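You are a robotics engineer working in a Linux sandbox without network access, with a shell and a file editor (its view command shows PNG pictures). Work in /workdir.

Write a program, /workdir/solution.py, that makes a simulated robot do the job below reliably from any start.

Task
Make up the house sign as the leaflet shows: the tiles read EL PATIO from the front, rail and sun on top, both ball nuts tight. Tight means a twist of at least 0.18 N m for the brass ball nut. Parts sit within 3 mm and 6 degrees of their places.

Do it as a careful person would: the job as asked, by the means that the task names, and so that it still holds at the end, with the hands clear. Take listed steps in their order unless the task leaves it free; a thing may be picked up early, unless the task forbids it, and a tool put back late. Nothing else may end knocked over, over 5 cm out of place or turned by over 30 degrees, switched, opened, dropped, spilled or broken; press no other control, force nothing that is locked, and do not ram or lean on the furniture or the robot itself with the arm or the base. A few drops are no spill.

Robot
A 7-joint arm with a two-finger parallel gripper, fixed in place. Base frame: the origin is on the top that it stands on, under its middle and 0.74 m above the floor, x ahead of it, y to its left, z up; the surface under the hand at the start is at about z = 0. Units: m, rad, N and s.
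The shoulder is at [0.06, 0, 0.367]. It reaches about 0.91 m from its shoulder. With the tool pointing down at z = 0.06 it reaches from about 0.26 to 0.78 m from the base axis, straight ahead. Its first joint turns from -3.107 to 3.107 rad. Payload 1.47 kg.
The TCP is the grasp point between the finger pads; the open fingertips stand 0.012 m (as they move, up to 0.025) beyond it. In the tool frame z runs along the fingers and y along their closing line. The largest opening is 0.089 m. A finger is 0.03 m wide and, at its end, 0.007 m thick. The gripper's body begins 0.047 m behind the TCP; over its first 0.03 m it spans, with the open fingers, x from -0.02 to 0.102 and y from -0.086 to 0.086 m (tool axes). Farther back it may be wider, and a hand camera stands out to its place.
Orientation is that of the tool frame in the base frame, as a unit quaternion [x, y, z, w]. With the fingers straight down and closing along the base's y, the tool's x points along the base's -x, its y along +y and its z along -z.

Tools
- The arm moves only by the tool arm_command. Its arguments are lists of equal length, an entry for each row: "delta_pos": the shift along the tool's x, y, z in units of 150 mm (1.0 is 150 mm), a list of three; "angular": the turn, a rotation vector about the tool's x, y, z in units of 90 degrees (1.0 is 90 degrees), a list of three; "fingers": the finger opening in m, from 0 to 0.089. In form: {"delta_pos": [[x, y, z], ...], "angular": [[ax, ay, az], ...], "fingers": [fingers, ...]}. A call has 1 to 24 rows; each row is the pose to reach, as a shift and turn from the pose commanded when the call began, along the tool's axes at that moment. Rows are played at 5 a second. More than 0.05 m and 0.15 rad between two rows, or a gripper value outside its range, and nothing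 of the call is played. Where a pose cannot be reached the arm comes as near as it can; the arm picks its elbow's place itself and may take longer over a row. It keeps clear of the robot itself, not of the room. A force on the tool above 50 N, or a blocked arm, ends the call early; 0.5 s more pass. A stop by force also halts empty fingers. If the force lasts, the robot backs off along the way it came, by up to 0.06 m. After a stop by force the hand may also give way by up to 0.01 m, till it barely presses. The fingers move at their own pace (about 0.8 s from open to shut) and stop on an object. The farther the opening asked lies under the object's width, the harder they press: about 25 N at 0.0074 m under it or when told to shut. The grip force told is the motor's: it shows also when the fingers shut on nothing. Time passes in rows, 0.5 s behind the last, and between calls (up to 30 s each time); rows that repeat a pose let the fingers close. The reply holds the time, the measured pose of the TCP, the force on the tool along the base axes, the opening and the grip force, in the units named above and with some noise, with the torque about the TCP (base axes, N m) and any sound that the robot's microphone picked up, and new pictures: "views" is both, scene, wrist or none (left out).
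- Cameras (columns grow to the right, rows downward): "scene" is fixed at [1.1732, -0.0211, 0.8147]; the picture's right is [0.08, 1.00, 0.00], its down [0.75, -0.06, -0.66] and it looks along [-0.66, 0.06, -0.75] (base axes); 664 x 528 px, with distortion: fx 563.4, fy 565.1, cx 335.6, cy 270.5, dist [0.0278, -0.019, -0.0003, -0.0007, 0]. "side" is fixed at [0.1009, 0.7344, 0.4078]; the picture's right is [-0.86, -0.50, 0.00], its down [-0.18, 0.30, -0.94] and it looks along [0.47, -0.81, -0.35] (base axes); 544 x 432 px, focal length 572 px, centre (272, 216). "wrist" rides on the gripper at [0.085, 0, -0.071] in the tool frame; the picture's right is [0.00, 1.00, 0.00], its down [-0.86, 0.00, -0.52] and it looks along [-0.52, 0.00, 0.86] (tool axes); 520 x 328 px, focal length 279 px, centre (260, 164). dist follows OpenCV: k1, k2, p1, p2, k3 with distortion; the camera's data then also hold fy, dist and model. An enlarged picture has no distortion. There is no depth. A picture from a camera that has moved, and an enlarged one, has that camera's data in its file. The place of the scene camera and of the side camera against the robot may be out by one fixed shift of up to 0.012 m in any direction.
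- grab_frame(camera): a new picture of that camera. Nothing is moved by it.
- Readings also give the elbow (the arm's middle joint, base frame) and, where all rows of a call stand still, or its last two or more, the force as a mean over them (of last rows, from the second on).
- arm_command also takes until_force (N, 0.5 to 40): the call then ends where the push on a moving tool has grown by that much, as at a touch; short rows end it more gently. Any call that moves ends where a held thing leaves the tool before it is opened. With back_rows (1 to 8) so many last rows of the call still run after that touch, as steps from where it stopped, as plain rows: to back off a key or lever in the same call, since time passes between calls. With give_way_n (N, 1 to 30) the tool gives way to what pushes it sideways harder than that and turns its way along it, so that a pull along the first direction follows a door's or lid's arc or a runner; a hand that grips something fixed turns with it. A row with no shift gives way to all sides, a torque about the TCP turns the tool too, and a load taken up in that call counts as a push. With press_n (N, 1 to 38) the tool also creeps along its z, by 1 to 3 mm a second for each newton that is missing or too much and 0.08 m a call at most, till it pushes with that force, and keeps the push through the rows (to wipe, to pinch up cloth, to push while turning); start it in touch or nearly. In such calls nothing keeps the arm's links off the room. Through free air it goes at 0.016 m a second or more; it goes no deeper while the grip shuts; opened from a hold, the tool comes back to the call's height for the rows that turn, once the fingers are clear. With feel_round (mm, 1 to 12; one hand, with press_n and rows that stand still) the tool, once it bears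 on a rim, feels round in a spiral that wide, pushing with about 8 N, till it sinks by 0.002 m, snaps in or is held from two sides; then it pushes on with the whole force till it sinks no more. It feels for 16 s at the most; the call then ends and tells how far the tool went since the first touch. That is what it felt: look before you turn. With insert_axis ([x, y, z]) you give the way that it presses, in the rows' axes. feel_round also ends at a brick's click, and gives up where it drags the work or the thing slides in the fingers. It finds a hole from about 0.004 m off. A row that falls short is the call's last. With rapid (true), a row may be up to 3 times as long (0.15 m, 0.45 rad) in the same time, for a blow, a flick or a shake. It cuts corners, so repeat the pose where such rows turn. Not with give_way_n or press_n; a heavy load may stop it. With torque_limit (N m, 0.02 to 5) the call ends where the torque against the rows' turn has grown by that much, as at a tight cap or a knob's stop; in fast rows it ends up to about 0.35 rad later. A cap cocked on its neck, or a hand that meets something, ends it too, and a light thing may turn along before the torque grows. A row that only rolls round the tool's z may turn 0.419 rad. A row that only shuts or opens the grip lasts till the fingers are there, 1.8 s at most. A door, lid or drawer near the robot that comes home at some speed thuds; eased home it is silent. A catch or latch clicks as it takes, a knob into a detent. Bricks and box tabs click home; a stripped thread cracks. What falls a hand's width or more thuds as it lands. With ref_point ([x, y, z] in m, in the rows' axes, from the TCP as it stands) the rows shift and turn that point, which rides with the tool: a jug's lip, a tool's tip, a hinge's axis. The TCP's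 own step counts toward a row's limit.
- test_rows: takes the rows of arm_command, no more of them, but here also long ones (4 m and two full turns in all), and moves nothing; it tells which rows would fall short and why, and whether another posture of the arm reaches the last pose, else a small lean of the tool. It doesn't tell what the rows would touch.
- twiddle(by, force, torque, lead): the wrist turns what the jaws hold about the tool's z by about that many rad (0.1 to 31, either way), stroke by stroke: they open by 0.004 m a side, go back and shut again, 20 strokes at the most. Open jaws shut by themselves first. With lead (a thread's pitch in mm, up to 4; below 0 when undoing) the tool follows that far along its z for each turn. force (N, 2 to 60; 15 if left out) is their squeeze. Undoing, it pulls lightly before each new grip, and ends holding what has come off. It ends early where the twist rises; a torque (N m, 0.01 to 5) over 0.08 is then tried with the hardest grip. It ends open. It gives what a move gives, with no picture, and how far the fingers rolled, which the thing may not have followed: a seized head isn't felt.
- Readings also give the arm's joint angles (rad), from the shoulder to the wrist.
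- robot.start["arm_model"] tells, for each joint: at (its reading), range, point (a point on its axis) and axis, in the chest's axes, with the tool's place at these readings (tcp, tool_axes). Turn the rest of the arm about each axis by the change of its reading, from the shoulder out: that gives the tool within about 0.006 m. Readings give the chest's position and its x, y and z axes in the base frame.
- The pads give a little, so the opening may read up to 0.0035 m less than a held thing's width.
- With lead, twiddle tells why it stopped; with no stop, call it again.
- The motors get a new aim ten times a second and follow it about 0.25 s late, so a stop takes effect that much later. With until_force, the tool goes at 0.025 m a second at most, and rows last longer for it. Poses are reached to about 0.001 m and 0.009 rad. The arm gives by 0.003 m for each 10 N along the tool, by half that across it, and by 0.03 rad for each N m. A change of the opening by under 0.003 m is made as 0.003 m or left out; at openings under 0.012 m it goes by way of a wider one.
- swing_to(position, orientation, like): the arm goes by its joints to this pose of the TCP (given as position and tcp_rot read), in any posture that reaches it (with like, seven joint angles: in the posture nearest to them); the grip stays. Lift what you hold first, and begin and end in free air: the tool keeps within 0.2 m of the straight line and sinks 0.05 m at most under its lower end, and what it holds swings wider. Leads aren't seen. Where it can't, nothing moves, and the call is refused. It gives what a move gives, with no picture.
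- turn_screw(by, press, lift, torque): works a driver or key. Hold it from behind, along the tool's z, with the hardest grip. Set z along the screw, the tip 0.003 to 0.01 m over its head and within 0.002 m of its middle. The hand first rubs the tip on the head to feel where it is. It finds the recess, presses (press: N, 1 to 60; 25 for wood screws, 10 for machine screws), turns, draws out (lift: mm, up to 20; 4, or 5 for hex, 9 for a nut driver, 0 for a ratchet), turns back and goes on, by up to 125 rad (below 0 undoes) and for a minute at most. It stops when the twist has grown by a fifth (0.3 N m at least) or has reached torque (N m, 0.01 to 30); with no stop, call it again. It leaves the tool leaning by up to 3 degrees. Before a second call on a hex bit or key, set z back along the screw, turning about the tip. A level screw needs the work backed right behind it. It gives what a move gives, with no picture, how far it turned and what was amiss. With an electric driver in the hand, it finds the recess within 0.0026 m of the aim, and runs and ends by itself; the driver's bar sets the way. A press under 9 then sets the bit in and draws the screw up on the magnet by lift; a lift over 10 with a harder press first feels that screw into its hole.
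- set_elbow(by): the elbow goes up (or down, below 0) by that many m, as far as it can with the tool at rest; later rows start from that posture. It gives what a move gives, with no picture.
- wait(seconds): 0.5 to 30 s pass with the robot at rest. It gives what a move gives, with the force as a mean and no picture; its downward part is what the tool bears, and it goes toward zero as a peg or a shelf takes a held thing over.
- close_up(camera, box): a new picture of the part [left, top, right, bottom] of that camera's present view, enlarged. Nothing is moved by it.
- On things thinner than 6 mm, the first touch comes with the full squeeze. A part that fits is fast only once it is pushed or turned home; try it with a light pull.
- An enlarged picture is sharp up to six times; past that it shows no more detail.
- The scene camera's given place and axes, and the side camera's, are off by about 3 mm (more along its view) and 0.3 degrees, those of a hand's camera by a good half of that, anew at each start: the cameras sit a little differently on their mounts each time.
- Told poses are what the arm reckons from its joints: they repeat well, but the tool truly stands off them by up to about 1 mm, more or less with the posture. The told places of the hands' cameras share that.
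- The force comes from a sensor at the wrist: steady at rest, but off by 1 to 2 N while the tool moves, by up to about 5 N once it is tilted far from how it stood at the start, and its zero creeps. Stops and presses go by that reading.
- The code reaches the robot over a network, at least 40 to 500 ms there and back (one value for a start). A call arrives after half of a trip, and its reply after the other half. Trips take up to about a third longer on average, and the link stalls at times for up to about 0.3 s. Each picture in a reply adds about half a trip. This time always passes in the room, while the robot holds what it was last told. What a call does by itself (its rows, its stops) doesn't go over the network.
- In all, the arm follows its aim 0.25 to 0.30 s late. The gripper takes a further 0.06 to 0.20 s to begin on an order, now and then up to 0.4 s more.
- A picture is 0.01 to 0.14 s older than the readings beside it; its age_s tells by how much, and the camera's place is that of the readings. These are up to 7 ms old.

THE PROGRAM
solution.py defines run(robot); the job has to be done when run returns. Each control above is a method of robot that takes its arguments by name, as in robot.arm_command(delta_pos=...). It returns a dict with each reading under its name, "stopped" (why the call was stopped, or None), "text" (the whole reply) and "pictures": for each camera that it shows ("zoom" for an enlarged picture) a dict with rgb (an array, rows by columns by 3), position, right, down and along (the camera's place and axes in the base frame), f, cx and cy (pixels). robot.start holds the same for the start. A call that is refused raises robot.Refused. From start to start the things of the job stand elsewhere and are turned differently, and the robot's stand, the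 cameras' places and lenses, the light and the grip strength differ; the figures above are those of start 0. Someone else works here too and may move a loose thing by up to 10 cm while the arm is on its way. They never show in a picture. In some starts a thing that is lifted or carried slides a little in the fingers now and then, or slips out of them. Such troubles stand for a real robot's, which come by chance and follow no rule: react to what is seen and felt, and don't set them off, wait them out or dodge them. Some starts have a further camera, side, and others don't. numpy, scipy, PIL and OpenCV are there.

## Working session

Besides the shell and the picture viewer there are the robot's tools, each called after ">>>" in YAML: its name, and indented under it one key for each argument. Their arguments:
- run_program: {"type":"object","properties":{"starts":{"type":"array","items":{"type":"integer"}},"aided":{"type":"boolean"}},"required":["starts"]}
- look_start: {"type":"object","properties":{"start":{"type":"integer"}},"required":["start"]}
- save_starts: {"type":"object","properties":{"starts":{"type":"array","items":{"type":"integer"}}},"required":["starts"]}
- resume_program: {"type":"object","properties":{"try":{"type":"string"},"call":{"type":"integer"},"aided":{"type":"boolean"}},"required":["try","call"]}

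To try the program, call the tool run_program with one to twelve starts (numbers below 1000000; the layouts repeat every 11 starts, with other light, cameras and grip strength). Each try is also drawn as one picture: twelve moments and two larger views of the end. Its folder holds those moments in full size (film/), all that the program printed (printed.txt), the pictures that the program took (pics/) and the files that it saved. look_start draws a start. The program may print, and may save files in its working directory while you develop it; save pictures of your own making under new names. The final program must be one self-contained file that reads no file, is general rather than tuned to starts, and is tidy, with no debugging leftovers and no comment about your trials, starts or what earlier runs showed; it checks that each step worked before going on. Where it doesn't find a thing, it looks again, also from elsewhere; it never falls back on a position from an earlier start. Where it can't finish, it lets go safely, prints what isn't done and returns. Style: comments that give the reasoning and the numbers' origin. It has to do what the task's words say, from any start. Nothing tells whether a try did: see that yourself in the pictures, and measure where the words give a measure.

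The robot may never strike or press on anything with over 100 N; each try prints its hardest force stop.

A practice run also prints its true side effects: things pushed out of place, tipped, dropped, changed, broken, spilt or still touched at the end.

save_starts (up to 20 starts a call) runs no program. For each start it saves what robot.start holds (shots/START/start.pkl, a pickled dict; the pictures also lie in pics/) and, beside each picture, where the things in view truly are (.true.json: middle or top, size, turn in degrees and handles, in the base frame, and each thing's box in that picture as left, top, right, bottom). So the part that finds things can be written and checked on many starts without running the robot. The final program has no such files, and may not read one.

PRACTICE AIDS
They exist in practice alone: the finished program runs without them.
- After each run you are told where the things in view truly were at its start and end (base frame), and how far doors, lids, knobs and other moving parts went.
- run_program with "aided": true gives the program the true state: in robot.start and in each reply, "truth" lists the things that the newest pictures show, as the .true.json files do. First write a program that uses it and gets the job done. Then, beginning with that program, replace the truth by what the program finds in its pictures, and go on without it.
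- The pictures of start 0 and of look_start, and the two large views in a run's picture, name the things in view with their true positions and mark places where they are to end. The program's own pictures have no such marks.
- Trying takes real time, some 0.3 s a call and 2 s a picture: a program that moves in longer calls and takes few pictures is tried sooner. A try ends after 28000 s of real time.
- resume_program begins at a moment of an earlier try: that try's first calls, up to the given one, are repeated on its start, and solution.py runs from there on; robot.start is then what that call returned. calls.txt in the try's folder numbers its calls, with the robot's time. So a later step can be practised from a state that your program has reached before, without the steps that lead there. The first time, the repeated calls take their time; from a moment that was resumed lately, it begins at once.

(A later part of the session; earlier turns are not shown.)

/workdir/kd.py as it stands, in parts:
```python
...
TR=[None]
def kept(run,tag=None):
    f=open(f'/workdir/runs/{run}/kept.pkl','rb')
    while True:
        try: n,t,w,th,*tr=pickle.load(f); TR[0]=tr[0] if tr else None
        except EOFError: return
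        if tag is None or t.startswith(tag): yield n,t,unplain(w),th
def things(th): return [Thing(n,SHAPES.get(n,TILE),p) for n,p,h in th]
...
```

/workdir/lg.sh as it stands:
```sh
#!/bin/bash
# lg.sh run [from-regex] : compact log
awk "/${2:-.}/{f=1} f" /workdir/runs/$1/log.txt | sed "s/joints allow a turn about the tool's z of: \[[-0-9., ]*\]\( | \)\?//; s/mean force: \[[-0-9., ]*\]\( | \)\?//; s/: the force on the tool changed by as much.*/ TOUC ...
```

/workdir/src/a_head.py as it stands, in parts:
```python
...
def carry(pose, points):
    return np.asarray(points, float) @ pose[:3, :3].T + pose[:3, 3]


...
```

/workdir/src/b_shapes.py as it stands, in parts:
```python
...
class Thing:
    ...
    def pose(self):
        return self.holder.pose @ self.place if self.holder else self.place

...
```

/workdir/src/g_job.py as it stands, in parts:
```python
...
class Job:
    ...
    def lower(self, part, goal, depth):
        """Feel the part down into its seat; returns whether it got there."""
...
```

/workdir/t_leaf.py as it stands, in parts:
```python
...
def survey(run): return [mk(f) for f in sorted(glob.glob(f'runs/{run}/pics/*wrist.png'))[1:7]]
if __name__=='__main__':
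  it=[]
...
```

>>> run_program:
  starts: [11,12,13,14,15,16,17,18,19,20,21]
  aided: true

```text
start 11: the program ran to its end; ended at 615 s after 374 calls; force stops 0; side effects: none; picture: runs/010_start11/film.png
truly, at the start (base frame, m): lemon tile middle [0.787, -0.217, 0.05], turned 150.0 degrees; letter e tile middle [0.303, 0.238, 0.05], turned 147.0 degrees; letter l tile middle [0.854, -0.151, 0.05], turned 150.0 degrees; flower tile middle [0.276, 0.149, 0.05], turned 147.0 degrees; letter p tile middle [0.388, 0.185, 0.05], turned 147.0 degrees; letter a tile middle [0.811, -0.126, 0.05], turned 150.0 degrees; letter t tile middle [0.318, 0.122, 0.05], turned 147.0 degrees; letter i tile middle [0.744, -0.192, 0.05], turned 150.0 degrees; letter o tile middle [0.767, -0.101, 0.05], turned 150.0 degrees; lemon tile middle [0.345, 0.211, 0.05], turned 147.0 degrees; top rail middle [0.509, 0.161, 0.016], turned 134.0 degrees; sun crest middle [0.368, -0.041, 0.044], turned 107.0 degrees; brass ball nut middle [0.575, -0.337, 0.022], turned 173.0 degrees; brass ball nut middle [0.221, 0.114, 0.022], turned 166.0 degrees; crest stand middle [0.368, -0.041, 0.013], turned 107.0 degrees; tile stand middle [0.321, 0.174, 0.013], turned 147.0 degrees
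truly, at the end (base frame, m): lemon tile middle [0.639, -0.143, 0.06], turned 135.0 degrees; letter e tile middle [0.612, -0.116, 0.06], turned 135.0 degrees; letter l tile middle [0.584, -0.089, 0.06], turned 135.0 degrees; flower tile middle [0.557, -0.062, 0.06], turned 135.0 degrees; letter p tile middle [0.529, -0.034, 0.06], turned 135.0 degrees; letter a tile middle [0.502, -0.007, 0.06], turned 135.0 degrees; letter t tile middle [0.475, 0.02, 0.06], turned 135.0 degrees; letter i tile middle [0.448, 0.047, 0.06], turned 135.0 degrees; letter o tile middle [0.421, 0.074, 0.06], turned 135.0 degrees; lemon tile middle [0.394, 0.101, 0.06], turned 135.0 degrees; top rail middle [0.53, 0.181, 0.011], turned 134.0 degrees; sun crest middle [0.368, -0.041, 0.044], turned 107.0 degrees; brass ball nut middle [0.575, -0.337, 0.022], turned 173.0 degrees; brass ball nut middle [0.221, 0.114, 0.022], turned 166.0 degrees; tile stand middle [0.32, 0.172, 0.013], turned 148.0 degrees; crest stand middle [0.368, -0.041, 0.013], turned 107.0 degrees
e 1111, in check
    raise Trouble(f"lost it {stopped} {self.hand.opening}")
<run_path>.Trouble: lost it stopped in row 4: the held thing left the tool; the commanded pose is now the measured one 0.0

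real 397 cpu 14 calls 374

start 12: the program ran to its end; ended at 1164 s after 438 calls; force stops 0; side effects: none; picture: runs/010_start12/film.png
truly, at the start (base frame, m): lemon tile middle [0.675, -0.263, 0.05], turned 132.0 degrees; letter e tile middle [0.215, 0.362, 0.05], turned 167.0 degrees; letter l tile middle [0.759, -0.221, 0.05], turned 132.0 degrees; flower tile middle [0.219, 0.268, 0.05], turned 167.0 degrees; letter p tile middle [0.312, 0.339, 0.05], turned 167.0 degrees; letter a tile middle [0.725, -0.184, 0.05], turned 132.0 degrees; letter t tile middle [0.267, 0.257, 0.05], turned 167.0 degrees; letter i tile middle [0.641, -0.226, 0.05], turned 132.0 degrees; letter o tile middle [0.691, -0.147, 0.05], turned 132.0 degrees; lemon tile middle [0.264, 0.35, 0.05], turned 167.0 degrees; top rail middle [0.611, 0.118, 0.016], turned 139.0 degrees; sun crest middle [0.372, -0.031, 0.044], turned 121.0 degrees; brass ball nut middle [0.595, -0.258, 0.022], turned 147.0 degrees; brass ball nut middle [0.184, 0.087, 0.022], turned 130.0 degrees; tile stand middle [0.253, 0.306, 0.013], turned 167.0 degrees
truly, at the end (base frame, m): lemon tile middle [0.603, -0.108, 0.06], turned 135.0 degrees; letter e tile middle [0.576, -0.081, 0.06], turned 135.0 degrees; letter l tile middle [0.548, -0.054, 0.06], turned 135.0 degrees; flower tile middle [0.521, -0.027, 0.06], turned 135.0 degrees; letter p tile middle [0.494, 0.001, 0.06], turned 135.0 degrees; letter a tile middle [0.467, 0.028, 0.06], turned 135.0 degrees; letter t tile middle [0.44, 0.055, 0.06], turned 135.0 degrees; letter i tile middle [0.412, 0.082, 0.06], turned 135.0 degrees; letter o tile middle [0.386, 0.109, 0.06], turned 135.0 degrees; lemon tile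 middle [0.358, 0.136, 0.06], turned 135.0 degrees; top rail middle [0.48, 0.014, 0.105], turned 135.0 degrees; sun crest middle [0.372, -0.031, 0.044], turned 121.0 degrees; brass ball nut middle [0.625, -0.13, 0.129], turned -91.0 degrees; brass ball nut middle [0.337, 0.158, 0.128], turned -110.0 degrees; tile stand middle [0.253, 0.303, 0.013], turned 167.0 degrees; crest stand middle [0.372, -0.031, 0.013], turned 121.0 degrees
^^^^^^^^^^^^^^^^^^^^^^^^^^^^^^^^^^^^^^^^^^^^^^^^
  File "solution.py", line 839, in travel
    raise Trouble("there is no clear way for the arm")
<run_path>.Trouble: there is no clear way for the arm

real 781 cpu 17 calls 438

start 13: the program ran to its end; ended at 940 s after 439 calls; force stops 0; side effects: none; picture: runs/010_start13/film.png
truly, at the start (base frame, m): lemon tile middle [0.749, -0.301, 0.05], turned 152.0 degrees; letter e tile middle [0.301, 0.284, 0.05], turned 126.0 degrees; letter l tile middle [0.814, -0.234, 0.05], turned 152.0 degrees; flower tile middle [0.243, 0.211, 0.05], turned 126.0 degrees; letter p tile middle [0.36, 0.203, 0.05], turned 126.0 degrees; letter a tile middle [0.77, -0.21, 0.05], turned 152.0 degrees; letter t tile middle [0.273, 0.171, 0.05], turned 126.0 degrees; letter i tile middle [0.705, -0.277, 0.05], turned 152.0 degrees; letter o tile middle [0.726, -0.186, 0.05], turned 152.0 degrees; lemon tile middle [0.331, 0.244, 0.05], turned 126.0 degrees; top rail middle [0.63, 0.066, 0.016], turned 140.0 degrees; sun crest middle [0.416, -0.038, 0.044], turned 152.0 degrees; brass ball nut middle [0.564, -0.379, 0.022], turned 172.0 degrees; brass ball nut middle [0.381, 0.081, 0.022], turned 138.0 degrees; crest stand middle [0.416, -0.038, 0.013], turned 152.0 degrees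; tile stand middle [0.294, 0.217, 0.013], turned 126.0 degrees
truly, at the end (base frame, m): lemon tile middle [0.674, -0.179, 0.06], turned 135.0 degrees; letter e tile middle [0.646, -0.152, 0.06], turned 135.0 degrees; letter l tile middle [0.62, -0.124, 0.06], turned 135.0 degrees; flower tile middle [0.592, -0.097, 0.06], turned 135.0 degrees; letter p tile middle [0.565, -0.07, 0.06], turned 135.0 degrees; letter a tile middle [0.538, -0.043, 0.06], turned 135.0 degrees; letter t tile middle [0.511, -0.015, 0.06], turned 135.0 degrees; letter i tile middle [0.484, 0.011, 0.06], turned 135.0 degrees; letter o tile middle [0.457, 0.039, 0.06], turned 135.0 degrees; lemon tile middle [0.429, 0.066, 0.06], turned 135.0 degrees; top rail middle [0.552, -0.057, 0.105], turned 135.0 degrees; sun crest middle [0.552, -0.057, 0.139], turned 135.0 degrees; brass ball nut middle [0.696, -0.201, 0.128], turned -69.0 degrees; brass ball nut middle [0.407, 0.088, 0.128], turned -101.0 degrees; crest stand middle [0.416, -0.038, 0.013], turned 152.0 degrees; tile stand middle [0.748, -0.25, 0.013], turned 152.0 degrees
real 632 cpu 18 calls 439

start 14: the program ran to its end; ended at 237 s after 155 calls; force stops 0; side effects: ns tile1 is still touched; picture: runs/010_start14/film.png
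truly, at the start (base frame, m): lemon tile middle [0.7, -0.258, 0.05], turned 143.0 degrees; letter e tile middle [0.244, 0.295, 0.05], turned 142.0 degrees; letter l tile middle [0.774, -0.201, 0.05], turned 143.0 degrees; flower tile middle [0.209, 0.209, 0.05], turned 142.0 degrees; letter p tile middle [0.323, 0.234, 0.05], turned 142.0 degrees; letter a tile middle [0.734, -0.171, 0.05], turned 143.0 degrees; letter t tile middle [0.248, 0.178, 0.05], turned 142.0 degrees; letter i tile middle [0.66, -0.228, 0.05], turned 143.0 degrees; letter o tile middle [0.694, -0.141, 0.05], turned 143.0 degrees; lemon tile middle [0.284, 0.265, 0.05], turned 142.0 degrees; top rail middle [0.562, 0.136, 0.016], turned 130.0 degrees; sun crest middle [0.374, -0.002, 0.044], turned 108.0 degrees; brass ball nut middle [0.618, -0.279, 0.022], turned 40.0 degrees; brass ball nut middle [0.195, 0.009, 0.022], turned 109.0 degrees; house sign leaflet middle [0.342, -0.24, 0.133], turned 132.0 degrees; crest stand middle [0.374, -0.002, 0.013], turned 108.0 degrees
truly, at the end (base frame, m): lemon tile middle [0.638, -0.143, 0.06], turned 135.0 degrees; letter e tile middle [0.612, -0.117, 0.06], turned 135.0 degrees; letter l tile middle [0.774, -0.201, 0.05], turned 143.0 degrees; flower tile middle [0.209, 0.209, 0.05], turned 142.0 degrees; letter p tile middle [0.323, 0.234, 0.05], turned 142.0 degrees; letter a tile middle [0.734, -0.171, 0.05], turned 143.0 degrees; letter t tile middle [0.248, 0.178, 0.05], turned 142.0 degrees; letter i tile middle [0.66, -0.228, 0.05], turned 143.0 degrees; letter o tile middle [0.694, -0.141, 0.05], turned 143.0 degrees; lemon tile middle [0.284, 0.265, 0.05], turned 142.0 degrees; top rail middle [0.562, 0.136, 0.016], turned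 130.0 degrees; sun crest middle [0.374, -0.002, 0.044], turned 108.0 degrees; brass ball nut middle [0.618, -0.279, 0.022], turned 40.0 degrees; brass ball nut middle [0.195, 0.009, 0.022], turned 109.0 degrees; tile stand middle [0.707, -0.207, 0.013], turned 143.0 degrees; crest stand middle [0.374, -0.002, 0.013], turned 108.0 degrees
~~~~^^^^^^^^^^^^^^^^^^^^^^^^^^^^^^^^
  File "solution.py", line 1145, in put
    raise Trouble(f"the {part.name} does not go into its place")
<run_path>.Trouble: the E tile does not go into its place

real 197 cpu 10 calls 155

start 15: the program ran to its end; ended at 82 s after 46 calls; force stops 0; side effects: none; picture: runs/010_start15/film.png
truly, at the start (base frame, m): lemon tile middle [0.695, -0.327, 0.05], turned 100.0 degrees; letter e tile middle [0.268, 0.235, 0.05], turned 126.0 degrees; letter l tile middle [0.788, -0.337, 0.05], turned 100.0 degrees; flower tile middle [0.211, 0.162, 0.05], turned 126.0 degrees; letter p tile middle [0.328, 0.155, 0.05], turned 126.0 degrees; letter a tile middle [0.779, -0.287, 0.05], turned 100.0 degrees; letter t tile middle [0.24, 0.121, 0.05], turned 126.0 degrees; letter i tile middle [0.687, -0.278, 0.05], turned 100.0 degrees; letter o tile middle [0.771, -0.238, 0.05], turned 100.0 degrees; lemon tile middle [0.298, 0.195, 0.05], turned 126.0 degrees; top rail middle [0.556, 0.047, 0.016], turned 133.0 degrees; sun crest middle [0.37, -0.063, 0.044], turned 128.0 degrees; brass ball nut middle [0.549, -0.314, 0.022], turned 47.0 degrees; brass ball nut middle [0.148, 0.058, 0.022], turned 141.0 degrees; crest stand middle [0.37, -0.063, 0.013], turned 128.0 degrees; house sign leaflet middle [0.277, -0.273, 0.133], turned 130.0 degrees
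truly, at the end (base frame, m): lemon tile middle [0.695, -0.327, 0.05], turned 100.0 degrees; letter e tile middle [0.268, 0.235, 0.05], turned 126.0 degrees; letter l tile middle [0.788, -0.337, 0.05], turned 100.0 degrees; flower tile middle [0.211, 0.162, 0.05], turned 126.0 degrees; letter p tile middle [0.328, 0.155, 0.05], turned 126.0 degrees; letter a tile middle [0.779, -0.287, 0.05], turned 100.0 degrees; letter t tile middle [0.24, 0.121, 0.05], turned 126.0 degrees; letter i tile middle [0.687, -0.278, 0.05], turned 100.0 degrees; letter o tile middle [0.771, -0.238, 0.05], turned 100.0 degrees; lemon tile middle [0.298, 0.195, 0.05], turned 126.0 degrees; top rail middle [0.556, 0.047, 0.016], turned 133.0 degrees; sun crest middle [0.37, -0.063, 0.044], turned 128.0 degrees; brass ball nut middle [0.549, -0.314, 0.022], turned 47.0 degrees; brass ball nut middle [0.148, 0.058, 0.022], turned 141.0 degrees; tile stand middle [0.262, 0.168, 0.013], turned 126.0 degrees; crest stand middle [0.37, -0.063, 0.013], turned 128.0 degrees
tile, seats in sorted(moves, key=lambda move: -self.plan(*move)[0].width):
                                                       ~~~~~~~~~~~~~~~~^^^
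TypeError: 'NoneType' object is not subscriptable

real 69 cpu 11 calls 46

start 16: the program ran to its end; ended at 68 s after 46 calls; force stops 0; side effects: none; picture: runs/010_start16/film.png
truly, at the start (base frame, m): lemon tile middle [0.719, -0.29, 0.05], turned 102.0 degrees; letter e tile middle [0.306, 0.172, 0.05], turned 148.0 degrees; letter l tile middle [0.812, -0.295, 0.05], turned 102.0 degrees; flower tile middle [0.28, 0.082, 0.05], turned 148.0 degrees; letter p tile middle [0.391, 0.119, 0.05], turned 148.0 degrees; letter a tile middle [0.802, -0.246, 0.05], turned 102.0 degrees; letter t tile middle [0.323, 0.056, 0.05], turned 148.0 degrees; letter i tile middle [0.708, -0.241, 0.05], turned 102.0 degrees; letter o tile middle [0.791, -0.198, 0.05], turned 102.0 degrees; lemon tile middle [0.349, 0.146, 0.05], turned 148.0 degrees; top rail middle [0.555, 0.056, 0.016], turned -49.0 degrees; sun crest middle [0.397, -0.088, 0.044], turned 143.0 degrees; brass ball nut middle [0.628, -0.358, 0.022], turned 133.0 degrees; brass ball nut middle [0.253, -0.082, 0.022], turned 132.0 degrees; house sign leaflet middle [0.395, -0.343, 0.133], turned 129.0 degrees; crest stand middle [0.397, -0.088, 0.013], turned 143.0 degrees
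truly, at the end (base frame, m): lemon tile middle [0.719, -0.29, 0.05], turned 102.0 degrees; letter e tile middle [0.306, 0.172, 0.05], turned 148.0 degrees; letter l tile middle [0.812, -0.295, 0.05], turned 102.0 degrees; flower tile middle [0.28, 0.082, 0.05], turned 148.0 degrees; letter p tile middle [0.391, 0.119, 0.05], turned 148.0 degrees; letter a tile middle [0.802, -0.246, 0.05], turned 102.0 degrees; letter t tile middle [0.323, 0.056, 0.05], turned 148.0 degrees; letter i tile middle [0.708, -0.241, 0.05], turned 102.0 degrees; letter o tile middle [0.791, -0.198, 0.05], turned 102.0 degrees; lemon tile middle [0.349, 0.146, 0.05], turned 148.0 degrees; top rail middle [0.555, 0.056, 0.016], turned -49.0 degrees; sun crest middle [0.397, -0.088, 0.044], turned 143.0 degrees; brass ball nut middle [0.628, -0.358, 0.022], turned 133.0 degrees; brass ball nut middle [0.253, -0.082, 0.022], turned 132.0 degrees; tile stand middle [0.325, 0.107, 0.013], turned 148.0 degrees; crest stand middle [0.397, -0.088, 0.013], turned 143.0 degrees
tile, seats in sorted(moves, key=lambda move: -self.plan(*move)[0].width):
                                                       ~~~~~~~~~~~~~~~~^^^
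TypeError: 'NoneType' object is not subscriptable

real 59 cpu 11 calls 46

start 17: the program ran to its end; ended at 599 s after 337 calls; force stops 0; side effects: ns tile5 is still touched; picture: runs/010_start17/film.png
truly, at the start (base frame, m): lemon tile middle [0.72, -0.393, 0.05], turned 162.0 degrees; letter e tile middle [0.303, 0.247, 0.05], turned 112.0 degrees; letter l tile middle [0.773, -0.315, 0.05], turned 162.0 degrees; flower tile middle [0.229, 0.19, 0.05], turned 112.0 degrees; letter p tile middle [0.34, 0.154, 0.05], turned 112.0 degrees; letter a tile middle [0.725, -0.3, 0.05], turned 162.0 degrees; letter t tile middle [0.247, 0.144, 0.05], turned 112.0 degrees; letter i tile middle [0.673, -0.377, 0.05], turned 162.0 degrees; letter o tile middle [0.678, -0.284, 0.05], turned 162.0 degrees; lemon tile middle [0.321, 0.2, 0.05], turned 112.0 degrees; top rail middle [0.564, -0.026, 0.016], turned -32.0 degrees; sun crest middle [0.229, -0.069, 0.044], turned 163.0 degrees; brass ball nut middle [0.596, -0.422, 0.022], turned 57.0 degrees; brass ball nut middle [0.204, 0.082, 0.022], turned 130.0 degrees; house sign leaflet middle [0.368, -0.391, 0.133], turned 135.0 degrees; crest stand middle [0.229, -0.069, 0.013], turned 163.0 degrees
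truly, at the end (base frame, m): lemon tile middle [0.603, -0.249, 0.06], turned 135.0 degrees; letter e tile middle [0.576, -0.222, 0.06], turned 135.0 degrees; letter l tile middle [0.549, -0.195, 0.06], turned 135.0 degrees; flower tile middle [0.522, -0.168, 0.06], turned 135.0 degrees; letter p tile middle [0.494, -0.141, 0.06], turned 135.0 degrees; letter a tile middle [0.467, -0.114, 0.06], turned 135.0 degrees; letter t tile middle [0.247, 0.143, 0.05], turned 112.0 degrees; letter i tile middle [0.673, -0.377, 0.05], turned 162.0 degrees; letter o tile middle [0.678, -0.284, 0.05], turned 162.0 degrees; lemon tile middle [0.321, 0.2, 0.05], turned 112.0 degrees; top rail middle [0.564, -0.026, 0.016], turned -32.0 degrees; sun crest middle [0.229, -0.069, 0.044], turned 163.0 degrees; brass ball nut middle [0.596, -0.422, 0.022], turned 57.0 degrees; brass ball nut middle [0.204, 0.082, 0.022], turned 130.0 degrees; crest stand middle [0.229, -0.069, 0.013], turned 163.0 degrees; house sign leaflet middle [0.368, -0.391, 0.133], turned 135.0 degrees
~~~~^^^^^^^^^^^^^^^^^^^^^^^^^^^^^^^^
  File "solution.py", line 1145, in put
    raise Trouble(f"the {part.name} does not go into its place")
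<run_path>.Trouble: the A tile does not go into its place

real 398 cpu 12 calls 337

start 18: the program ran to its end; ended at 1060 s after 481 calls; force stops 0; side effects: none; picture: runs/010_start18/film.png
truly, at the start (base frame, m): lemon tile middle [0.712, -0.342, 0.05], turned 142.0 degrees; letter e tile middle [0.286, 0.298, 0.05], turned 113.0 degrees; letter l tile middle [0.787, -0.286, 0.05], turned 142.0 degrees; flower tile middle [0.213, 0.24, 0.05], turned 113.0 degrees; letter p tile middle [0.325, 0.205, 0.05], turned 113.0 degrees; letter a tile middle [0.747, -0.255, 0.05], turned 142.0 degrees; letter t tile middle [0.232, 0.194, 0.05], turned 113.0 degrees; letter i tile middle [0.673, -0.311, 0.05], turned 142.0 degrees; letter o tile middle [0.708, -0.225, 0.05], turned 142.0 degrees; lemon tile middle [0.306, 0.252, 0.05], turned 113.0 degrees; top rail middle [0.582, 0.031, 0.016], turned -57.0 degrees; sun crest middle [0.295, -0.086, 0.044], turned 116.0 degrees; brass ball nut middle [0.557, -0.316, 0.022], turned 111.0 degrees; brass ball nut middle [0.229, 0.003, 0.022], turned 155.0 degrees; house sign leaflet middle [0.254, -0.306, 0.133], turned 124.0 degrees; crest stand middle [0.295, -0.086, 0.013], turned 116.0 degrees
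truly, at the end (base frame, m): lemon tile middle [0.603, -0.178, 0.06], turned 135.0 degrees; letter e tile middle [0.576, -0.151, 0.06], turned 135.0 degrees; letter l tile middle [0.549, -0.124, 0.06], turned 135.0 degrees; flower tile middle [0.522, -0.097, 0.06], turned 135.0 degrees; letter p tile middle [0.494, -0.07, 0.06], turned 135.0 degrees; letter a tile middle [0.467, -0.042, 0.06], turned 135.0 degrees; letter t tile middle [0.44, -0.015, 0.06], turned 135.0 degrees; letter i tile middle [0.413, 0.012, 0.06], turned 135.0 degrees; letter o tile middle [0.386, 0.039, 0.06], turned 135.0 degrees; lemon tile middle [0.359, 0.066, 0.06], turned 135.0 degrees; top rail middle [0.481, -0.056, 0.105], turned -45.0 degrees; sun crest middle [0.482, -0.056, 0.139], turned 135.0 degrees; brass ball nut middle [0.625, -0.201, 0.129], turned -129.0 degrees; brass ball nut middle [0.337, 0.088, 0.129], turned -25.0 degrees; crest stand middle [0.295, -0.086, 0.013], turned 116.0 degrees; house sign leaflet middle [0.254, -0.306, 0.133], turned 124.0 degrees
real 748 cpu 18 calls 481

start 19: the program ran to its end; ended at 315 s after 219 calls; force stops 0; side effects: ns tile2 is still touched; ns tile3 is still touched; picture: runs/010_start19/film.png
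truly, at the start (base frame, m): lemon tile middle [0.653, -0.391, 0.05], turned 150.0 degrees; letter e tile middle [0.27, 0.22, 0.05], turned 128.0 degrees; letter l tile middle [0.72, -0.325, 0.05], turned 150.0 degrees; flower tile middle [0.215, 0.145, 0.05], turned 128.0 degrees; letter p tile middle [0.332, 0.141, 0.05], turned 128.0 degrees; letter a tile middle [0.677, -0.3, 0.05], turned 150.0 degrees; letter t tile middle [0.246, 0.105, 0.05], turned 128.0 degrees; letter i tile middle [0.61, -0.366, 0.05], turned 150.0 degrees; letter o tile middle [0.633, -0.275, 0.05], turned 150.0 degrees; lemon tile middle [0.301, 0.181, 0.05], turned 128.0 degrees; top rail middle [0.572, -0.082, 0.016], turned 134.0 degrees; sun crest middle [0.231, -0.102, 0.044], turned 153.0 degrees; brass ball nut middle [0.485, -0.516, 0.022], turned 136.0 degrees; brass ball nut middle [0.191, 0.052, 0.022], turned 155.0 degrees; house sign leaflet middle [0.264, -0.377, 0.133], turned 133.0 degrees; crest stand middle [0.231, -0.102, 0.013], turned 153.0 degrees
truly, at the end (base frame, m): lemon tile middle [0.568, -0.285, 0.06], turned 135.0 degrees; letter e tile middle [0.54, -0.258, 0.06], turned 135.0 degrees; letter l tile middle [0.514, -0.231, 0.06], turned 135.0 degrees; flower tile middle [0.484, -0.202, 0.071], turned 135.0 degrees; letter p tile middle [0.331, 0.141, 0.05], turned 128.0 degrees; letter a tile middle [0.676, -0.302, 0.05], turned 150.0 degrees; letter t tile middle [0.245, 0.105, 0.05], turned 128.0 degrees; letter i tile middle [0.609, -0.367, 0.05], turned 150.0 degrees; letter o tile middle [0.633, -0.277, 0.05], turned 150.0 degrees; lemon tile middle [0.301, 0.18, 0.05], turned 128.0 degrees; top rail middle [0.572, -0.082, 0.016], turned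 134.0 degrees; sun crest middle [0.231, -0.102, 0.044], turned 153.0 degrees; brass ball nut middle [0.485, -0.516, 0.022], turned 136.0 degrees; brass ball nut middle [0.191, 0.052, 0.022], turned 155.0 degrees; tile stand middle [0.653, -0.341, 0.013], turned 150.0 degrees; house sign leaflet middle [0.264, -0.377, 0.133], turned 133.0 degrees
^^^^^^^^^^^^^^^^^^^^^^^^^^^^^^^
  File "solution.py", line 1145, in put
    raise Trouble(f"the {part.name} does not go into its place")
<run_path>.Trouble: the flower tile does not go into its place

real 267 cpu 10 calls 219

start 20: the program ran to its end; ended at 343 s after 228 calls; force stops 0; side effects: ns tile3 is still touched; picture: runs/010_start20/film.png
truly, at the start (base frame, m): lemon tile middle [0.723, -0.334, 0.05], turned 131.0 degrees; letter e tile middle [0.294, 0.237, 0.05], turned 128.0 degrees; letter l tile middle [0.807, -0.293, 0.05], turned 131.0 degrees; flower tile middle [0.239, 0.162, 0.05], turned 128.0 degrees; letter p tile middle [0.356, 0.158, 0.05], turned 128.0 degrees; letter a tile middle [0.774, -0.256, 0.05], turned 131.0 degrees; letter t tile middle [0.27, 0.122, 0.05], turned 128.0 degrees; letter i tile middle [0.69, -0.296, 0.05], turned 131.0 degrees; letter o tile middle [0.741, -0.218, 0.05], turned 131.0 degrees; lemon tile middle [0.325, 0.197, 0.05], turned 128.0 degrees; top rail middle [0.574, 0.062, 0.016], turned 141.0 degrees; sun crest middle [0.343, -0.047, 0.044], turned 129.0 degrees; brass ball nut middle [0.567, -0.285, 0.022], turned 68.0 degrees; brass ball nut middle [0.241, 0.069, 0.022], turned 122.0 degrees; tile stand middle [0.29, 0.17, 0.013], turned 128.0 degrees
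truly, at the end (base frame, m): lemon tile middle [0.639, -0.214, 0.06], turned 135.0 degrees; letter e tile middle [0.612, -0.187, 0.06], turned 135.0 degrees; letter l tile middle [0.584, -0.16, 0.06], turned 135.0 degrees; flower tile middle [0.558, -0.133, 0.06], turned 135.0 degrees; letter p tile middle [0.356, 0.158, 0.05], turned 128.0 degrees; letter a tile middle [0.773, -0.256, 0.05], turned 131.0 degrees; letter t tile middle [0.269, 0.123, 0.05], turned 128.0 degrees; letter i tile middle [0.689, -0.296, 0.05], turned 131.0 degrees; letter o tile middle [0.74, -0.218, 0.05], turned 131.0 degrees; lemon tile middle [0.325, 0.198, 0.05], turned 128.0 degrees; top rail middle [0.574, 0.062, 0.016], turned 141.0 degrees; sun crest middle [0.343, -0.047, 0.044], turned 129.0 degrees; brass ball nut middle [0.567, -0.285, 0.022], turned 68.0 degrees; brass ball nut middle [0.241, 0.069, 0.022], turned 122.0 degrees; crest stand middle [0.343, -0.047, 0.013], turned 129.0 degrees; tile stand middle [0.74, -0.285, 0.013], turned 131.0 degrees
^^^^^^^^^^^^^^^^^^^^^^^^^^^^^^^
  File "solution.py", line 1145, in put
    raise Trouble(f"the {part.name} does not go into its place")
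<run_path>.Trouble: the flower tile does not go into its place

real 251 cpu 11 calls 228

start 21: the program ran to its end; ended at 206 s after 129 calls; force stops 0; side effects: ns tile0 is still touched; picture: runs/010_start21/film.png
truly, at the start (base frame, m): lemon tile middle [0.751, -0.325, 0.05], turned 151.0 degrees; letter e tile middle [0.246, 0.235, 0.05], turned 158.0 degrees; letter l tile middle [0.816, -0.259, 0.05], turned 151.0 degrees; flower tile middle [0.235, 0.143, 0.05], turned 158.0 degrees; letter p tile middle [0.339, 0.198, 0.05], turned 158.0 degrees; letter a tile middle [0.773, -0.235, 0.05], turned 151.0 degrees; letter t tile middle [0.282, 0.124, 0.05], turned 158.0 degrees; letter i tile middle [0.707, -0.301, 0.05], turned 151.0 degrees; letter o tile middle [0.729, -0.21, 0.05], turned 151.0 degrees; lemon tile middle [0.292, 0.217, 0.05], turned 158.0 degrees; top rail middle [0.68, -0.043, 0.016], turned -46.0 degrees; sun crest middle [0.254, -0.085, 0.044], turned 135.0 degrees; brass ball nut middle [0.538, -0.341, 0.022], turned 118.0 degrees; brass ball nut middle [0.333, -0.024, 0.022], turned 153.0 degrees; tile stand middle [0.275, 0.175, 0.013], turned 158.0 degrees
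truly, at the end (base frame, m): lemon tile middle [0.639, -0.213, 0.06], turned 135.0 degrees; letter e tile middle [0.246, 0.235, 0.05], turned 158.0 degrees; letter l tile middle [0.816, -0.26, 0.05], turned 151.0 degrees; flower tile middle [0.235, 0.143, 0.05], turned 158.0 degrees; letter p tile middle [0.339, 0.198, 0.05], turned 158.0 degrees; letter a tile middle [0.772, -0.236, 0.05], turned 150.0 degrees; letter t tile middle [0.282, 0.124, 0.05], turned 158.0 degrees; letter i tile middle [0.706, -0.302, 0.05], turned 150.0 degrees; letter o tile middle [0.729, -0.211, 0.05], turned 151.0 degrees; lemon tile middle [0.292, 0.217, 0.05], turned 158.0 degrees; top rail middle [0.68, -0.043, 0.016], turned -46.0 degrees; sun crest middle [0.254, -0.085, 0.044], turned 135.0 degrees; brass ball nut middle [0.538, -0.341, 0.022], turned 118.0 degrees; brass ball nut middle [0.333, -0.024, 0.022], turned 153.0 degrees; tile stand middle [0.75, -0.275, 0.013], turned 150.0 degrees; house sign leaflet middle [0.349, -0.357, 0.133], turned 137.0 degrees
^^^^^^^^^^^^^^^^^^^^^^^^^^^^^^^^
  File "solution.py", line 1145, in put
    raise Trouble(f"the {part.name} does not go into its place")
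<run_path>.Trouble: the lemon tile does not go into its place

real 151 cpu 8 calls 129
```

```bash
cd /workdir; for s in 14 21 20; do echo "=== $s"; grep -E "^grip|TRUE|^lower|^again|^refine|^keep.*(shut|lift|held)" runs/010_start$s/log.txt | awk '/^grip/{f=1} f' | sed 's/\[ */[/g; s/  */ /g' | grep -v "^lower .* \(1.8\|-1.8\|3\|3.6\|-3.6\|-3\) " | tail -22 | cut -c1-130; done
```

```text
=== 14
 TRUE HELD letter e tile [0.611, -0.117, 0.06] err [-0.2 0.3 3.6] yaw 135.0 135 tilt 0
 TRUE HELD letter e tile [0.611, -0.117, 0.073] err [-0.3 0.3 -9.4] yaw 135.0 135 tilt 0
 TRUE HELD letter e tile [0.609, -0.116, 0.073] err [-2. 0.1 4.2] yaw 135.0 135 tilt 0
 TRUE HELD letter e tile [0.609, -0.116, 0.073] err [-0.3 -0.9 4. ] yaw 135.0 135 tilt 0
 TRUE HELD letter e tile [0.611, -0.116, 0.06] err [1.2 -2.3 17. ] yaw 135.0 135 tilt 1
 TRUE HELD letter e tile [0.611, -0.117, 0.06] err [0.8 -0.4 3.6] yaw 135.0 135 tilt 1
 TRUE HELD letter e tile [0.608, -0.117, 0.073] err [-1.3 1.4 -9.4] yaw 135.0 135 tilt 1
 TRUE HELD letter e tile [0.612, -0.114, 0.073] err [0.9 -5.5 4.2] yaw 135.0 135 tilt 0
 TRUE HELD letter e tile [0.612, -0.113, 0.073] err [-0.3 -1.2 3.8] yaw 135.0 135 tilt 0
 TRUE HELD letter e tile [0.612, -0.115, 0.06] err [1.1 0.6 17.1] yaw 135.0 135 tilt 1
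 TRUE HELD letter e tile [0.612, -0.115, 0.06] err [0.2 -0.3 3.6] yaw 135.0 135 tilt 1
 TRUE HELD letter e tile [0.612, -0.113, 0.073] err [-1.1 -1.6 -9.3] yaw 135.0 135 tilt 1
 TRUE HELD letter e tile [0.608, -0.113, 0.073] err [-3.1 2.9 3.8] yaw 135.0 135 tilt 1
 TRUE HELD letter e tile [0.608, -0.113, 0.073] err [0.1 0.1 4.3] yaw 135.0 135 tilt 1
 TRUE HELD letter e tile [0.609, -0.113, 0.073] err [0.9 -1. 4.3] yaw 135.0 135 tilt 1
 TRUE HELD letter e tile [0.613, -0.118, 0.073] err [6.4 0.3 4.3] yaw 135.0 135 tilt 1
 TRUE HELD letter e tile [0.613, -0.118, 0.073] err [0.4 -0.1 4.2] yaw 135.0 135 tilt 0
 TRUE HELD letter e tile [0.612, -0.117, 0.06] err [-0.9 -0. 17.2] yaw 135.0 135 tilt 1
 TRUE HELD letter e tile [0.612, -0.117, 0.06] err [0.2 0.2 3.7] yaw 135.0 135 tilt 1
 TRUE HELD letter e tile [0.612, -0.117, 0.06] err [0.2 0.1 3.6] yaw 135.0 135 tilt 1
 TRUE HELD letter e tile [0.612, -0.117, 0.06] err [0.2 0.1 3.6] yaw 135.0 135 tilt 0
 TRUE HELD letter e tile [0.612, -0.117, 0.06] err [0.2 0.1 3.6] yaw 135.0 135 tilt 0
=== 21
 TRUE HELD lemon tile [0.638, -0.212, 0.061] err [-5.4 0.5 18. ] yaw 135.0 135 tilt 4
 TRUE OFF brass ball nut [0.333, -0.024, 0.022] err [1.9 3.8 0.5] yaw 153.0 0 tilt 0
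 TRUE HELD lemon tile [0.638, -0.212, 0.061] err [-3.3 -0.1 5.8] yaw 135.0 135 tilt 4
 TRUE OFF brass ball nut [0.333, -0.024, 0.022] err [1.9 3.8 0.5] yaw 153.0 0 tilt 0
 TRUE HELD lemon tile [0.637, -0.212, 0.07] err [-1.6 0.5 -3.2] yaw 135.0 135 tilt 4
 TRUE OFF brass ball nut [0.333, -0.024, 0.022] err [1.9 3.8 0.5] yaw 153.0 0 tilt 0
 TRUE HELD lemon tile [0.638, -0.213, 0.069] err [-2.6 0.3 7.7] yaw 135.0 135 tilt 3
 TRUE OFF brass ball nut [0.333, -0.024, 0.022] err [1.9 3.8 0.5] yaw 153.0 0 tilt 0
 TRUE HELD lemon tile [0.638, -0.213, 0.07] err [-3.6 0.1 5.2] yaw 135.0 135 tilt 3
 TRUE OFF brass ball nut [0.333, -0.024, 0.022] err [1.9 3.8 0.5] yaw 153.0 0 tilt 0
 TRUE HELD lemon tile [0.638, -0.213, 0.069] err [-4.4 0.2 7.3] yaw 135.0 135 tilt 3
 TRUE OFF brass ball nut [0.333, -0.024, 0.022] err [1.9 3.8 0.5] yaw 153.0 0 tilt 0
 TRUE HELD lemon tile [0.638, -0.213, 0.06] err [-6. 0.4 14.6] yaw 135.0 135 tilt 3
 TRUE OFF brass ball nut [0.333, -0.024, 0.022] err [1.9 3.8 0.5] yaw 153.0 0 tilt 0
 TRUE HELD lemon tile [0.639, -0.214, 0.06] err [-2.5 0.6 6.6] yaw 135.0 135 tilt 2
 TRUE OFF brass ball nut [0.333, -0.024, 0.022] err [1.9 3.8 0.5] yaw 153.0 0 tilt 0
 TRUE HELD lemon tile [0.639, -0.214, 0.06] err [-3.4 0.5 6.3] yaw 135.0 135 tilt 2
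 TRUE OFF brass ball nut [0.333, -0.024, 0.022] err [1.9 3.8 0.5] yaw 153.0 0 tilt 0
 TRUE HELD lemon tile [0.639, -0.213, 0.06] err [-4.1 -0.2 6.1] yaw 135.0 135 tilt 2
 TRUE OFF brass ball nut [0.333, -0.024, 0.022] err [1.9 3.8 0.5] yaw 153.0 0 tilt 0
 TRUE HELD lemon tile [0.639, -0.213, 0.06] err [-4.1 -0.2 6.1] yaw 135.0 135 tilt 2
 TRUE OFF brass ball nut [0.333, -0.024, 0.022] err [1.9 3.8 0.5] yaw 153.0 0 tilt 0
=== 20
 TRUE HELD flower tile [0.556, -0.133, 0.069] err [-4.3 -0.8 7.2] yaw 135.0 135 tilt 2
 TRUE HELD flower tile [0.556, -0.134, 0.069] err [-2.8 -0.1 7.9] yaw 135.0 135 tilt 2
 TRUE HELD flower tile [0.556, -0.133, 0.06] err [-5.9 -0.8 16.3] yaw 135.0 135 tilt 2
 TRUE HELD flower tile [0.556, -0.133, 0.06] err [-3. -0.7 7.8] yaw 135.0 135 tilt 2
 TRUE HELD flower tile [0.556, -0.134, 0.067] err [-0.8 -0.1 1.2] yaw 135.0 135 tilt 2
 TRUE HELD flower tile [0.557, -0.132, 0.068] err [-3.1 -2.6 7.7] yaw 135.0 135 tilt 0
 TRUE HELD flower tile [0.557, -0.132, 0.068] err [-2.9 0.1 8.2] yaw 135.0 135 tilt 0
 TRUE HELD flower tile [0.557, -0.132, 0.06] err [-5.1 0.4 16. ] yaw 135.0 135 tilt 1
 TRUE HELD flower tile [0.557, -0.132, 0.06] err [-2.9 0.8 7.9] yaw 135.0 135 tilt 1
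 TRUE HELD flower tile [0.557, -0.132, 0.068] err [-0.8 1.1 0.2] yaw 135.0 135 tilt 1
 TRUE HELD flower tile [0.557, -0.131, 0.07] err [-3.2 0.3 6.2] yaw 135.0 135 tilt 1
 TRUE HELD flower tile [0.557, -0.131, 0.07] err [-3. -0.2 8.2] yaw 135.0 135 tilt 1
 TRUE HELD flower tile [0.557, -0.132, 0.06] err [-5.2 0.5 18. ] yaw 135.0 135 tilt 1
 TRUE HELD flower tile [0.557, -0.132, 0.06] err [-2.6 0.7 7.9] yaw 135.0 135 tilt 1
 TRUE HELD flower tile [0.557, -0.132, 0.068] err [-0.5 0.6 0.2] yaw 135.0 135 tilt 0
 TRUE HELD flower tile [0.558, -0.134, 0.068] err [-1. 1. 9.6] yaw 135.0 135 tilt 1
 TRUE HELD flower tile [0.558, -0.134, 0.068] err [-2.6 0.2 8.5] yaw 135.0 135 tilt 1
 TRUE HELD flower tile [0.558, -0.133, 0.06] err [-5.3 -0.5 16.2] yaw 135.0 135 tilt 1
 TRUE HELD flower tile [0.558, -0.133, 0.06] err [-3. -0.3 8.2] yaw 135.0 135 tilt 1
 TRUE HELD flower tile [0.558, -0.133, 0.06] err [-3.2 -0.3 8.1] yaw 135.0 135 tilt 1
 TRUE HELD flower tile [0.558, -0.133, 0.06] err [-3.2 -0.3 8.1] yaw 135.0 135 tilt 1
 TRUE HELD flower tile [0.558, -0.133, 0.06] err [-3.2 -0.3 8.1] yaw 135.0 135 tilt 1
```

```bash
cd /workdir && cat > t_held.py <<'E'
from kd import *
import sys
from collections import defaultdict
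def mid(m): return carry(m.pose,(m.bounds[0]+m.bounds[1])/2)
def same(mine,true):
    if mine.endswith("tile"): return true.replace("letter ","")==mine.lower()
    return {"rail":"top rail","nut":"brass ball nut","sun":"sun crest"}.get(mine)==true
def heldtruth(t,th):
    name=t.split(' ',1)[1]; m=[x for x,y in zip(things(th),th) if y[2]=='hand'][0]
    c=[x for x in TR[0] if same(name,x['name'])]
    if not c: return m,None
    return m,min(c,key=lambda x:np.linalg.norm(x['centre']-mid(m)))
if __name__=='__main__':
  for run in sys.argv[1:]:
    out=[]
    for n,t,w,th in kept(run):
        if t[:4] in('shut','lift','held'):
            m,x=heldtruth(t,th)
            if t[:4]=='shut': out.append(m.name[:6]+':')
            if x is None: out[-1]+=' ?'; continue
            e=(x['centre']-mid(m))@m.pose[:3,:3]*1000
            out[-1]+=' '+('.' if np.abs(e).max()<1.6 and x['tilt']<2 else f"({e[0]:.0f},{e[1]:.0f},{e[2]:.0f},t{x['tilt']})")
    print(run,' | '.join(out))
E
python3 t_held.py $(cd runs; ls -d 010*)
```

```text
010_start11 lemon : (4,1,1,t0) (3,2,1,t0) (3,1,0,t0) | E tile: (-1,2,2,t0) . . | L tile: (2,1,1,t0) (2,2,0,t0) (2,1,0,t0) | flower: . . (0,2,-1,t0) | P tile: . . (2,1,-0,t0) | A tile: (3,2,0,t0) (2,2,0,t0) (2,2,1,t0) | T tile: (2,1,1,t0) . (1,2,-0,t0) | I tile: (2,1,1,t0) . (1,1,-2,t0) | O tile: . (0,2,0,t0) . | lemon : . (1,2,-0,t0) . | rail: (0,2,0,t0)
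010_start12 lemon : . . . | E tile: . . . | L tile: . . . | flower: . . . | P tile: . . . | A tile: . . . | T tile: . . . | I tile: . . . | O tile: . . . | lemon : . . . | rail: . . . | nut: . . . | nut: . . .
010_start13 lemon : . . . | E tile: . . . | L tile: . . . | flower: (2,-2,1,t1) . . | P tile: (2,-2,1,t0) (3,-1,0,t0) . | A tile: . . . | T tile: (3,-1,1,t1) (3,-2,0,t0) . | O tile: . . . | I tile: . . . | lemon : . (2,-1,-0,t0) . | rail: . (-2,-1,1,t0) (-2,-0,-0,t0) | nut: . . . | nut: . . (-3,-0,0,t0) | sun: . . .
010_start14 lemon : . . (2,-1,0,t0) | E tile: . (1,-0,-4,t0) (-1,0,-4,t0)
010_start15 
010_start16 
010_start17 lemon : . . . | E tile: . . . | L tile: . . . | flower: . . . | P tile: (2,-1,1,t0) (2,-0,1,t0) . | A tile: . . (1,0,-4,t1)
010_start18 lemon : . . . | E tile: . . . | L tile: . . . | flower: . . . | P tile: (3,-0,1,t0) (3,-0,-0,t0) (3,-1,-0,t0) | A tile: . . . | T tile: . . . | I tile: . . . | O tile: . . . | lemon : . . . | rail: . . . | nut: . . . | nut: . . . | sun: . . .
010_start19 lemon : . . . | E tile: . . . | L tile: (2,-0,1,t0) (2,-0,-0,t0) . | flower: . . (0,0,-4,t2)
010_start20 lemon : . (2,0,-0,t1) (2,0,0,t0) | E tile: . . . | L tile: (3,1,1,t0) (3,-0,-0,t0) (3,0,-0,t0) | flower: . (-0,-0,-7,t0) (0,0,-7,t0)
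010_start21 lemon : (3,-0,1,t1) (2,-0,-7,t3) (2,0,-7,t3)
```

```bash
cd /workdir && ./lg.sh 010_start11 "grip rail" 230 | grep -v "TRUE OFF" | tail -22; ls runs/010_start11/pics | tail -4; grep -E "^calibrate|^refine|^found" runs/010_start11/log.txt | cut -c1-120 | head -40
```

```text
  File "solution.py", line 1271, in run
    _run(_Robot(robot))
    ~~~~^^^^^^^^^^^^^^^
  File "solution.py", line 1202, in run
    Job(robot).make_sign()
    ~~~~~~~~~~~~~~~~~~~~^^
  File "solution.py", line 1191, in make_sign
    self.bring(rail, [Seat(frame, shift(z=POST_TOP), STUD_TOP - POST_TOP)])
    ~~~~~~~~~~^^^^^^^^^^^^^^^^^^^^^^^^^^^^^^^^^^^^^^^^^^^^^^^^^^^^^^^^^^^^^
  File "solution.py", line 1153, in bring
    self.put(part, *self.fetch(part, seats))
                    ~~~~~~~~~~^^^^^^^^^^^^^
  File "solution.py", line 1102, in fetch
    self.check(hand.move(backed_off(part, tool, HOVER), 0.02), grip)
    ~~~~~~~~~~^^^^^^^^^^^^^^^^^^^^^^^^^^^^^^^^^^^^^^^^^^^^^^^^^^^^^^
  File "solution.py", line 1111, in check
    raise Trouble(f"lost it {stopped} {self.hand.opening}")
<run_path>.Trouble: lost it stopped in row 4: the held thing left the tool; the commanded pose is now the measured one 0.0

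   TRUE HELD top rail [0.53, 0.181, 0.011] err [ -0.2 -27.6  88.8] yaw 134.0 134 tilt 90
   TRUE HELD top rail [0.53, 0.181, 0.011] err [ -0.2 -27.6  88.8] yaw 134.0 134 tilt 90
   TRUE HELD top rail [0.53, 0.181, 0.011] err [ -0.2 -27.6  88.8] yaw 134.0 134 tilt 90
419_scene.json
419_scene.png
421_wrist.json
421_wrist.png
found leaflet 0.8091 [ 0.302 -0.271] 135.0
refine leaflet 0.588 [ 0.2795 -0.2486  0.    ] 134.1493
found frame 0.8988 [ 0.518 -0.019] 135.0
refine frame 0.6961 [ 0.5179 -0.0205  0.    ] 135.0421
found rail 0.973 [0.512 0.161] 135.0
refine rail 0.9575 [0.5107 0.1612 0.    ] 134.2044
found tile stand 1.0341 [ 0.791 -0.166] 150.0
refine tile stand 0.8219 [ 0.7904 -0.1645  0.    ] 150.1244
found tile stand 0.9606 [0.323 0.176] 147.0
refine tile stand 0.7845 [0.3229 0.1745 0.    ] 147.3074
found sun stand 0.8696 [ 0.371 -0.04 ] 105.0
refine sun stand 0.7963 [ 0.3701 -0.0389  0.    ] 105.6613
found nut 0.927 [ 0.578 -0.337] 0.0
refine nut 0.5 [ 0.5788 -0.3387  0.    ] 0.1533
found nut 0.9137 [0.224 0.116] 0.0
refine nut 0.575 [0.2205 0.1151 0.    ] -0.8036
calibrate 0.6073 [ 0.0218  0.4111  0.5016  2.0563 -1.1137 -2.0844 -3.7756 -3.4576 -2.2436]
calibrate 1.0 [ 0.2697 -0.1384  0.3099  0.6432 -0.5748 -0.1417 -0.0479  1.5337 -0.1797]
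refine tile stand 0.9091 [ 0.7901 -0.1641  0.    ] 150.0163
refine tile stand 0.8298 [0.3223 0.1738 0.    ] 147.5944
refine tile stand 0.8919 [ 0.7906 -0.1674  0.    ] 150.1341
refine tile stand 0.8644 [0.3218 0.175  0.    ] 147.9015
refine tile stand 0.7742 [ 0.79   -0.1659  0.    ] 149.2369
refine tile stand 0.8594 [0.3217 0.1724 0.    ] 147.1384
refine tile stand 0.9419 [0.3226 0.1731 0.    ] 147.5006
refine tile stand 0.7812 [ 0.7904 -0.1664  0.    ] 149.5198
refine tile stand 0.7204 [0.3219 0.1713 0.    ] 147.7615
refine tile stand 0.8333 [ 0.789  -0.1661  0.    ] 150.5802
refine tile stand 0.962 [ 0.7885 -0.1654  0.    ] 150.0348
refine tile stand 0.8142 [0.3217 0.1725 0.    ] 147.5273
refine rail 0.9948 [0.5112 0.1619 0.    ] 134.2053
```

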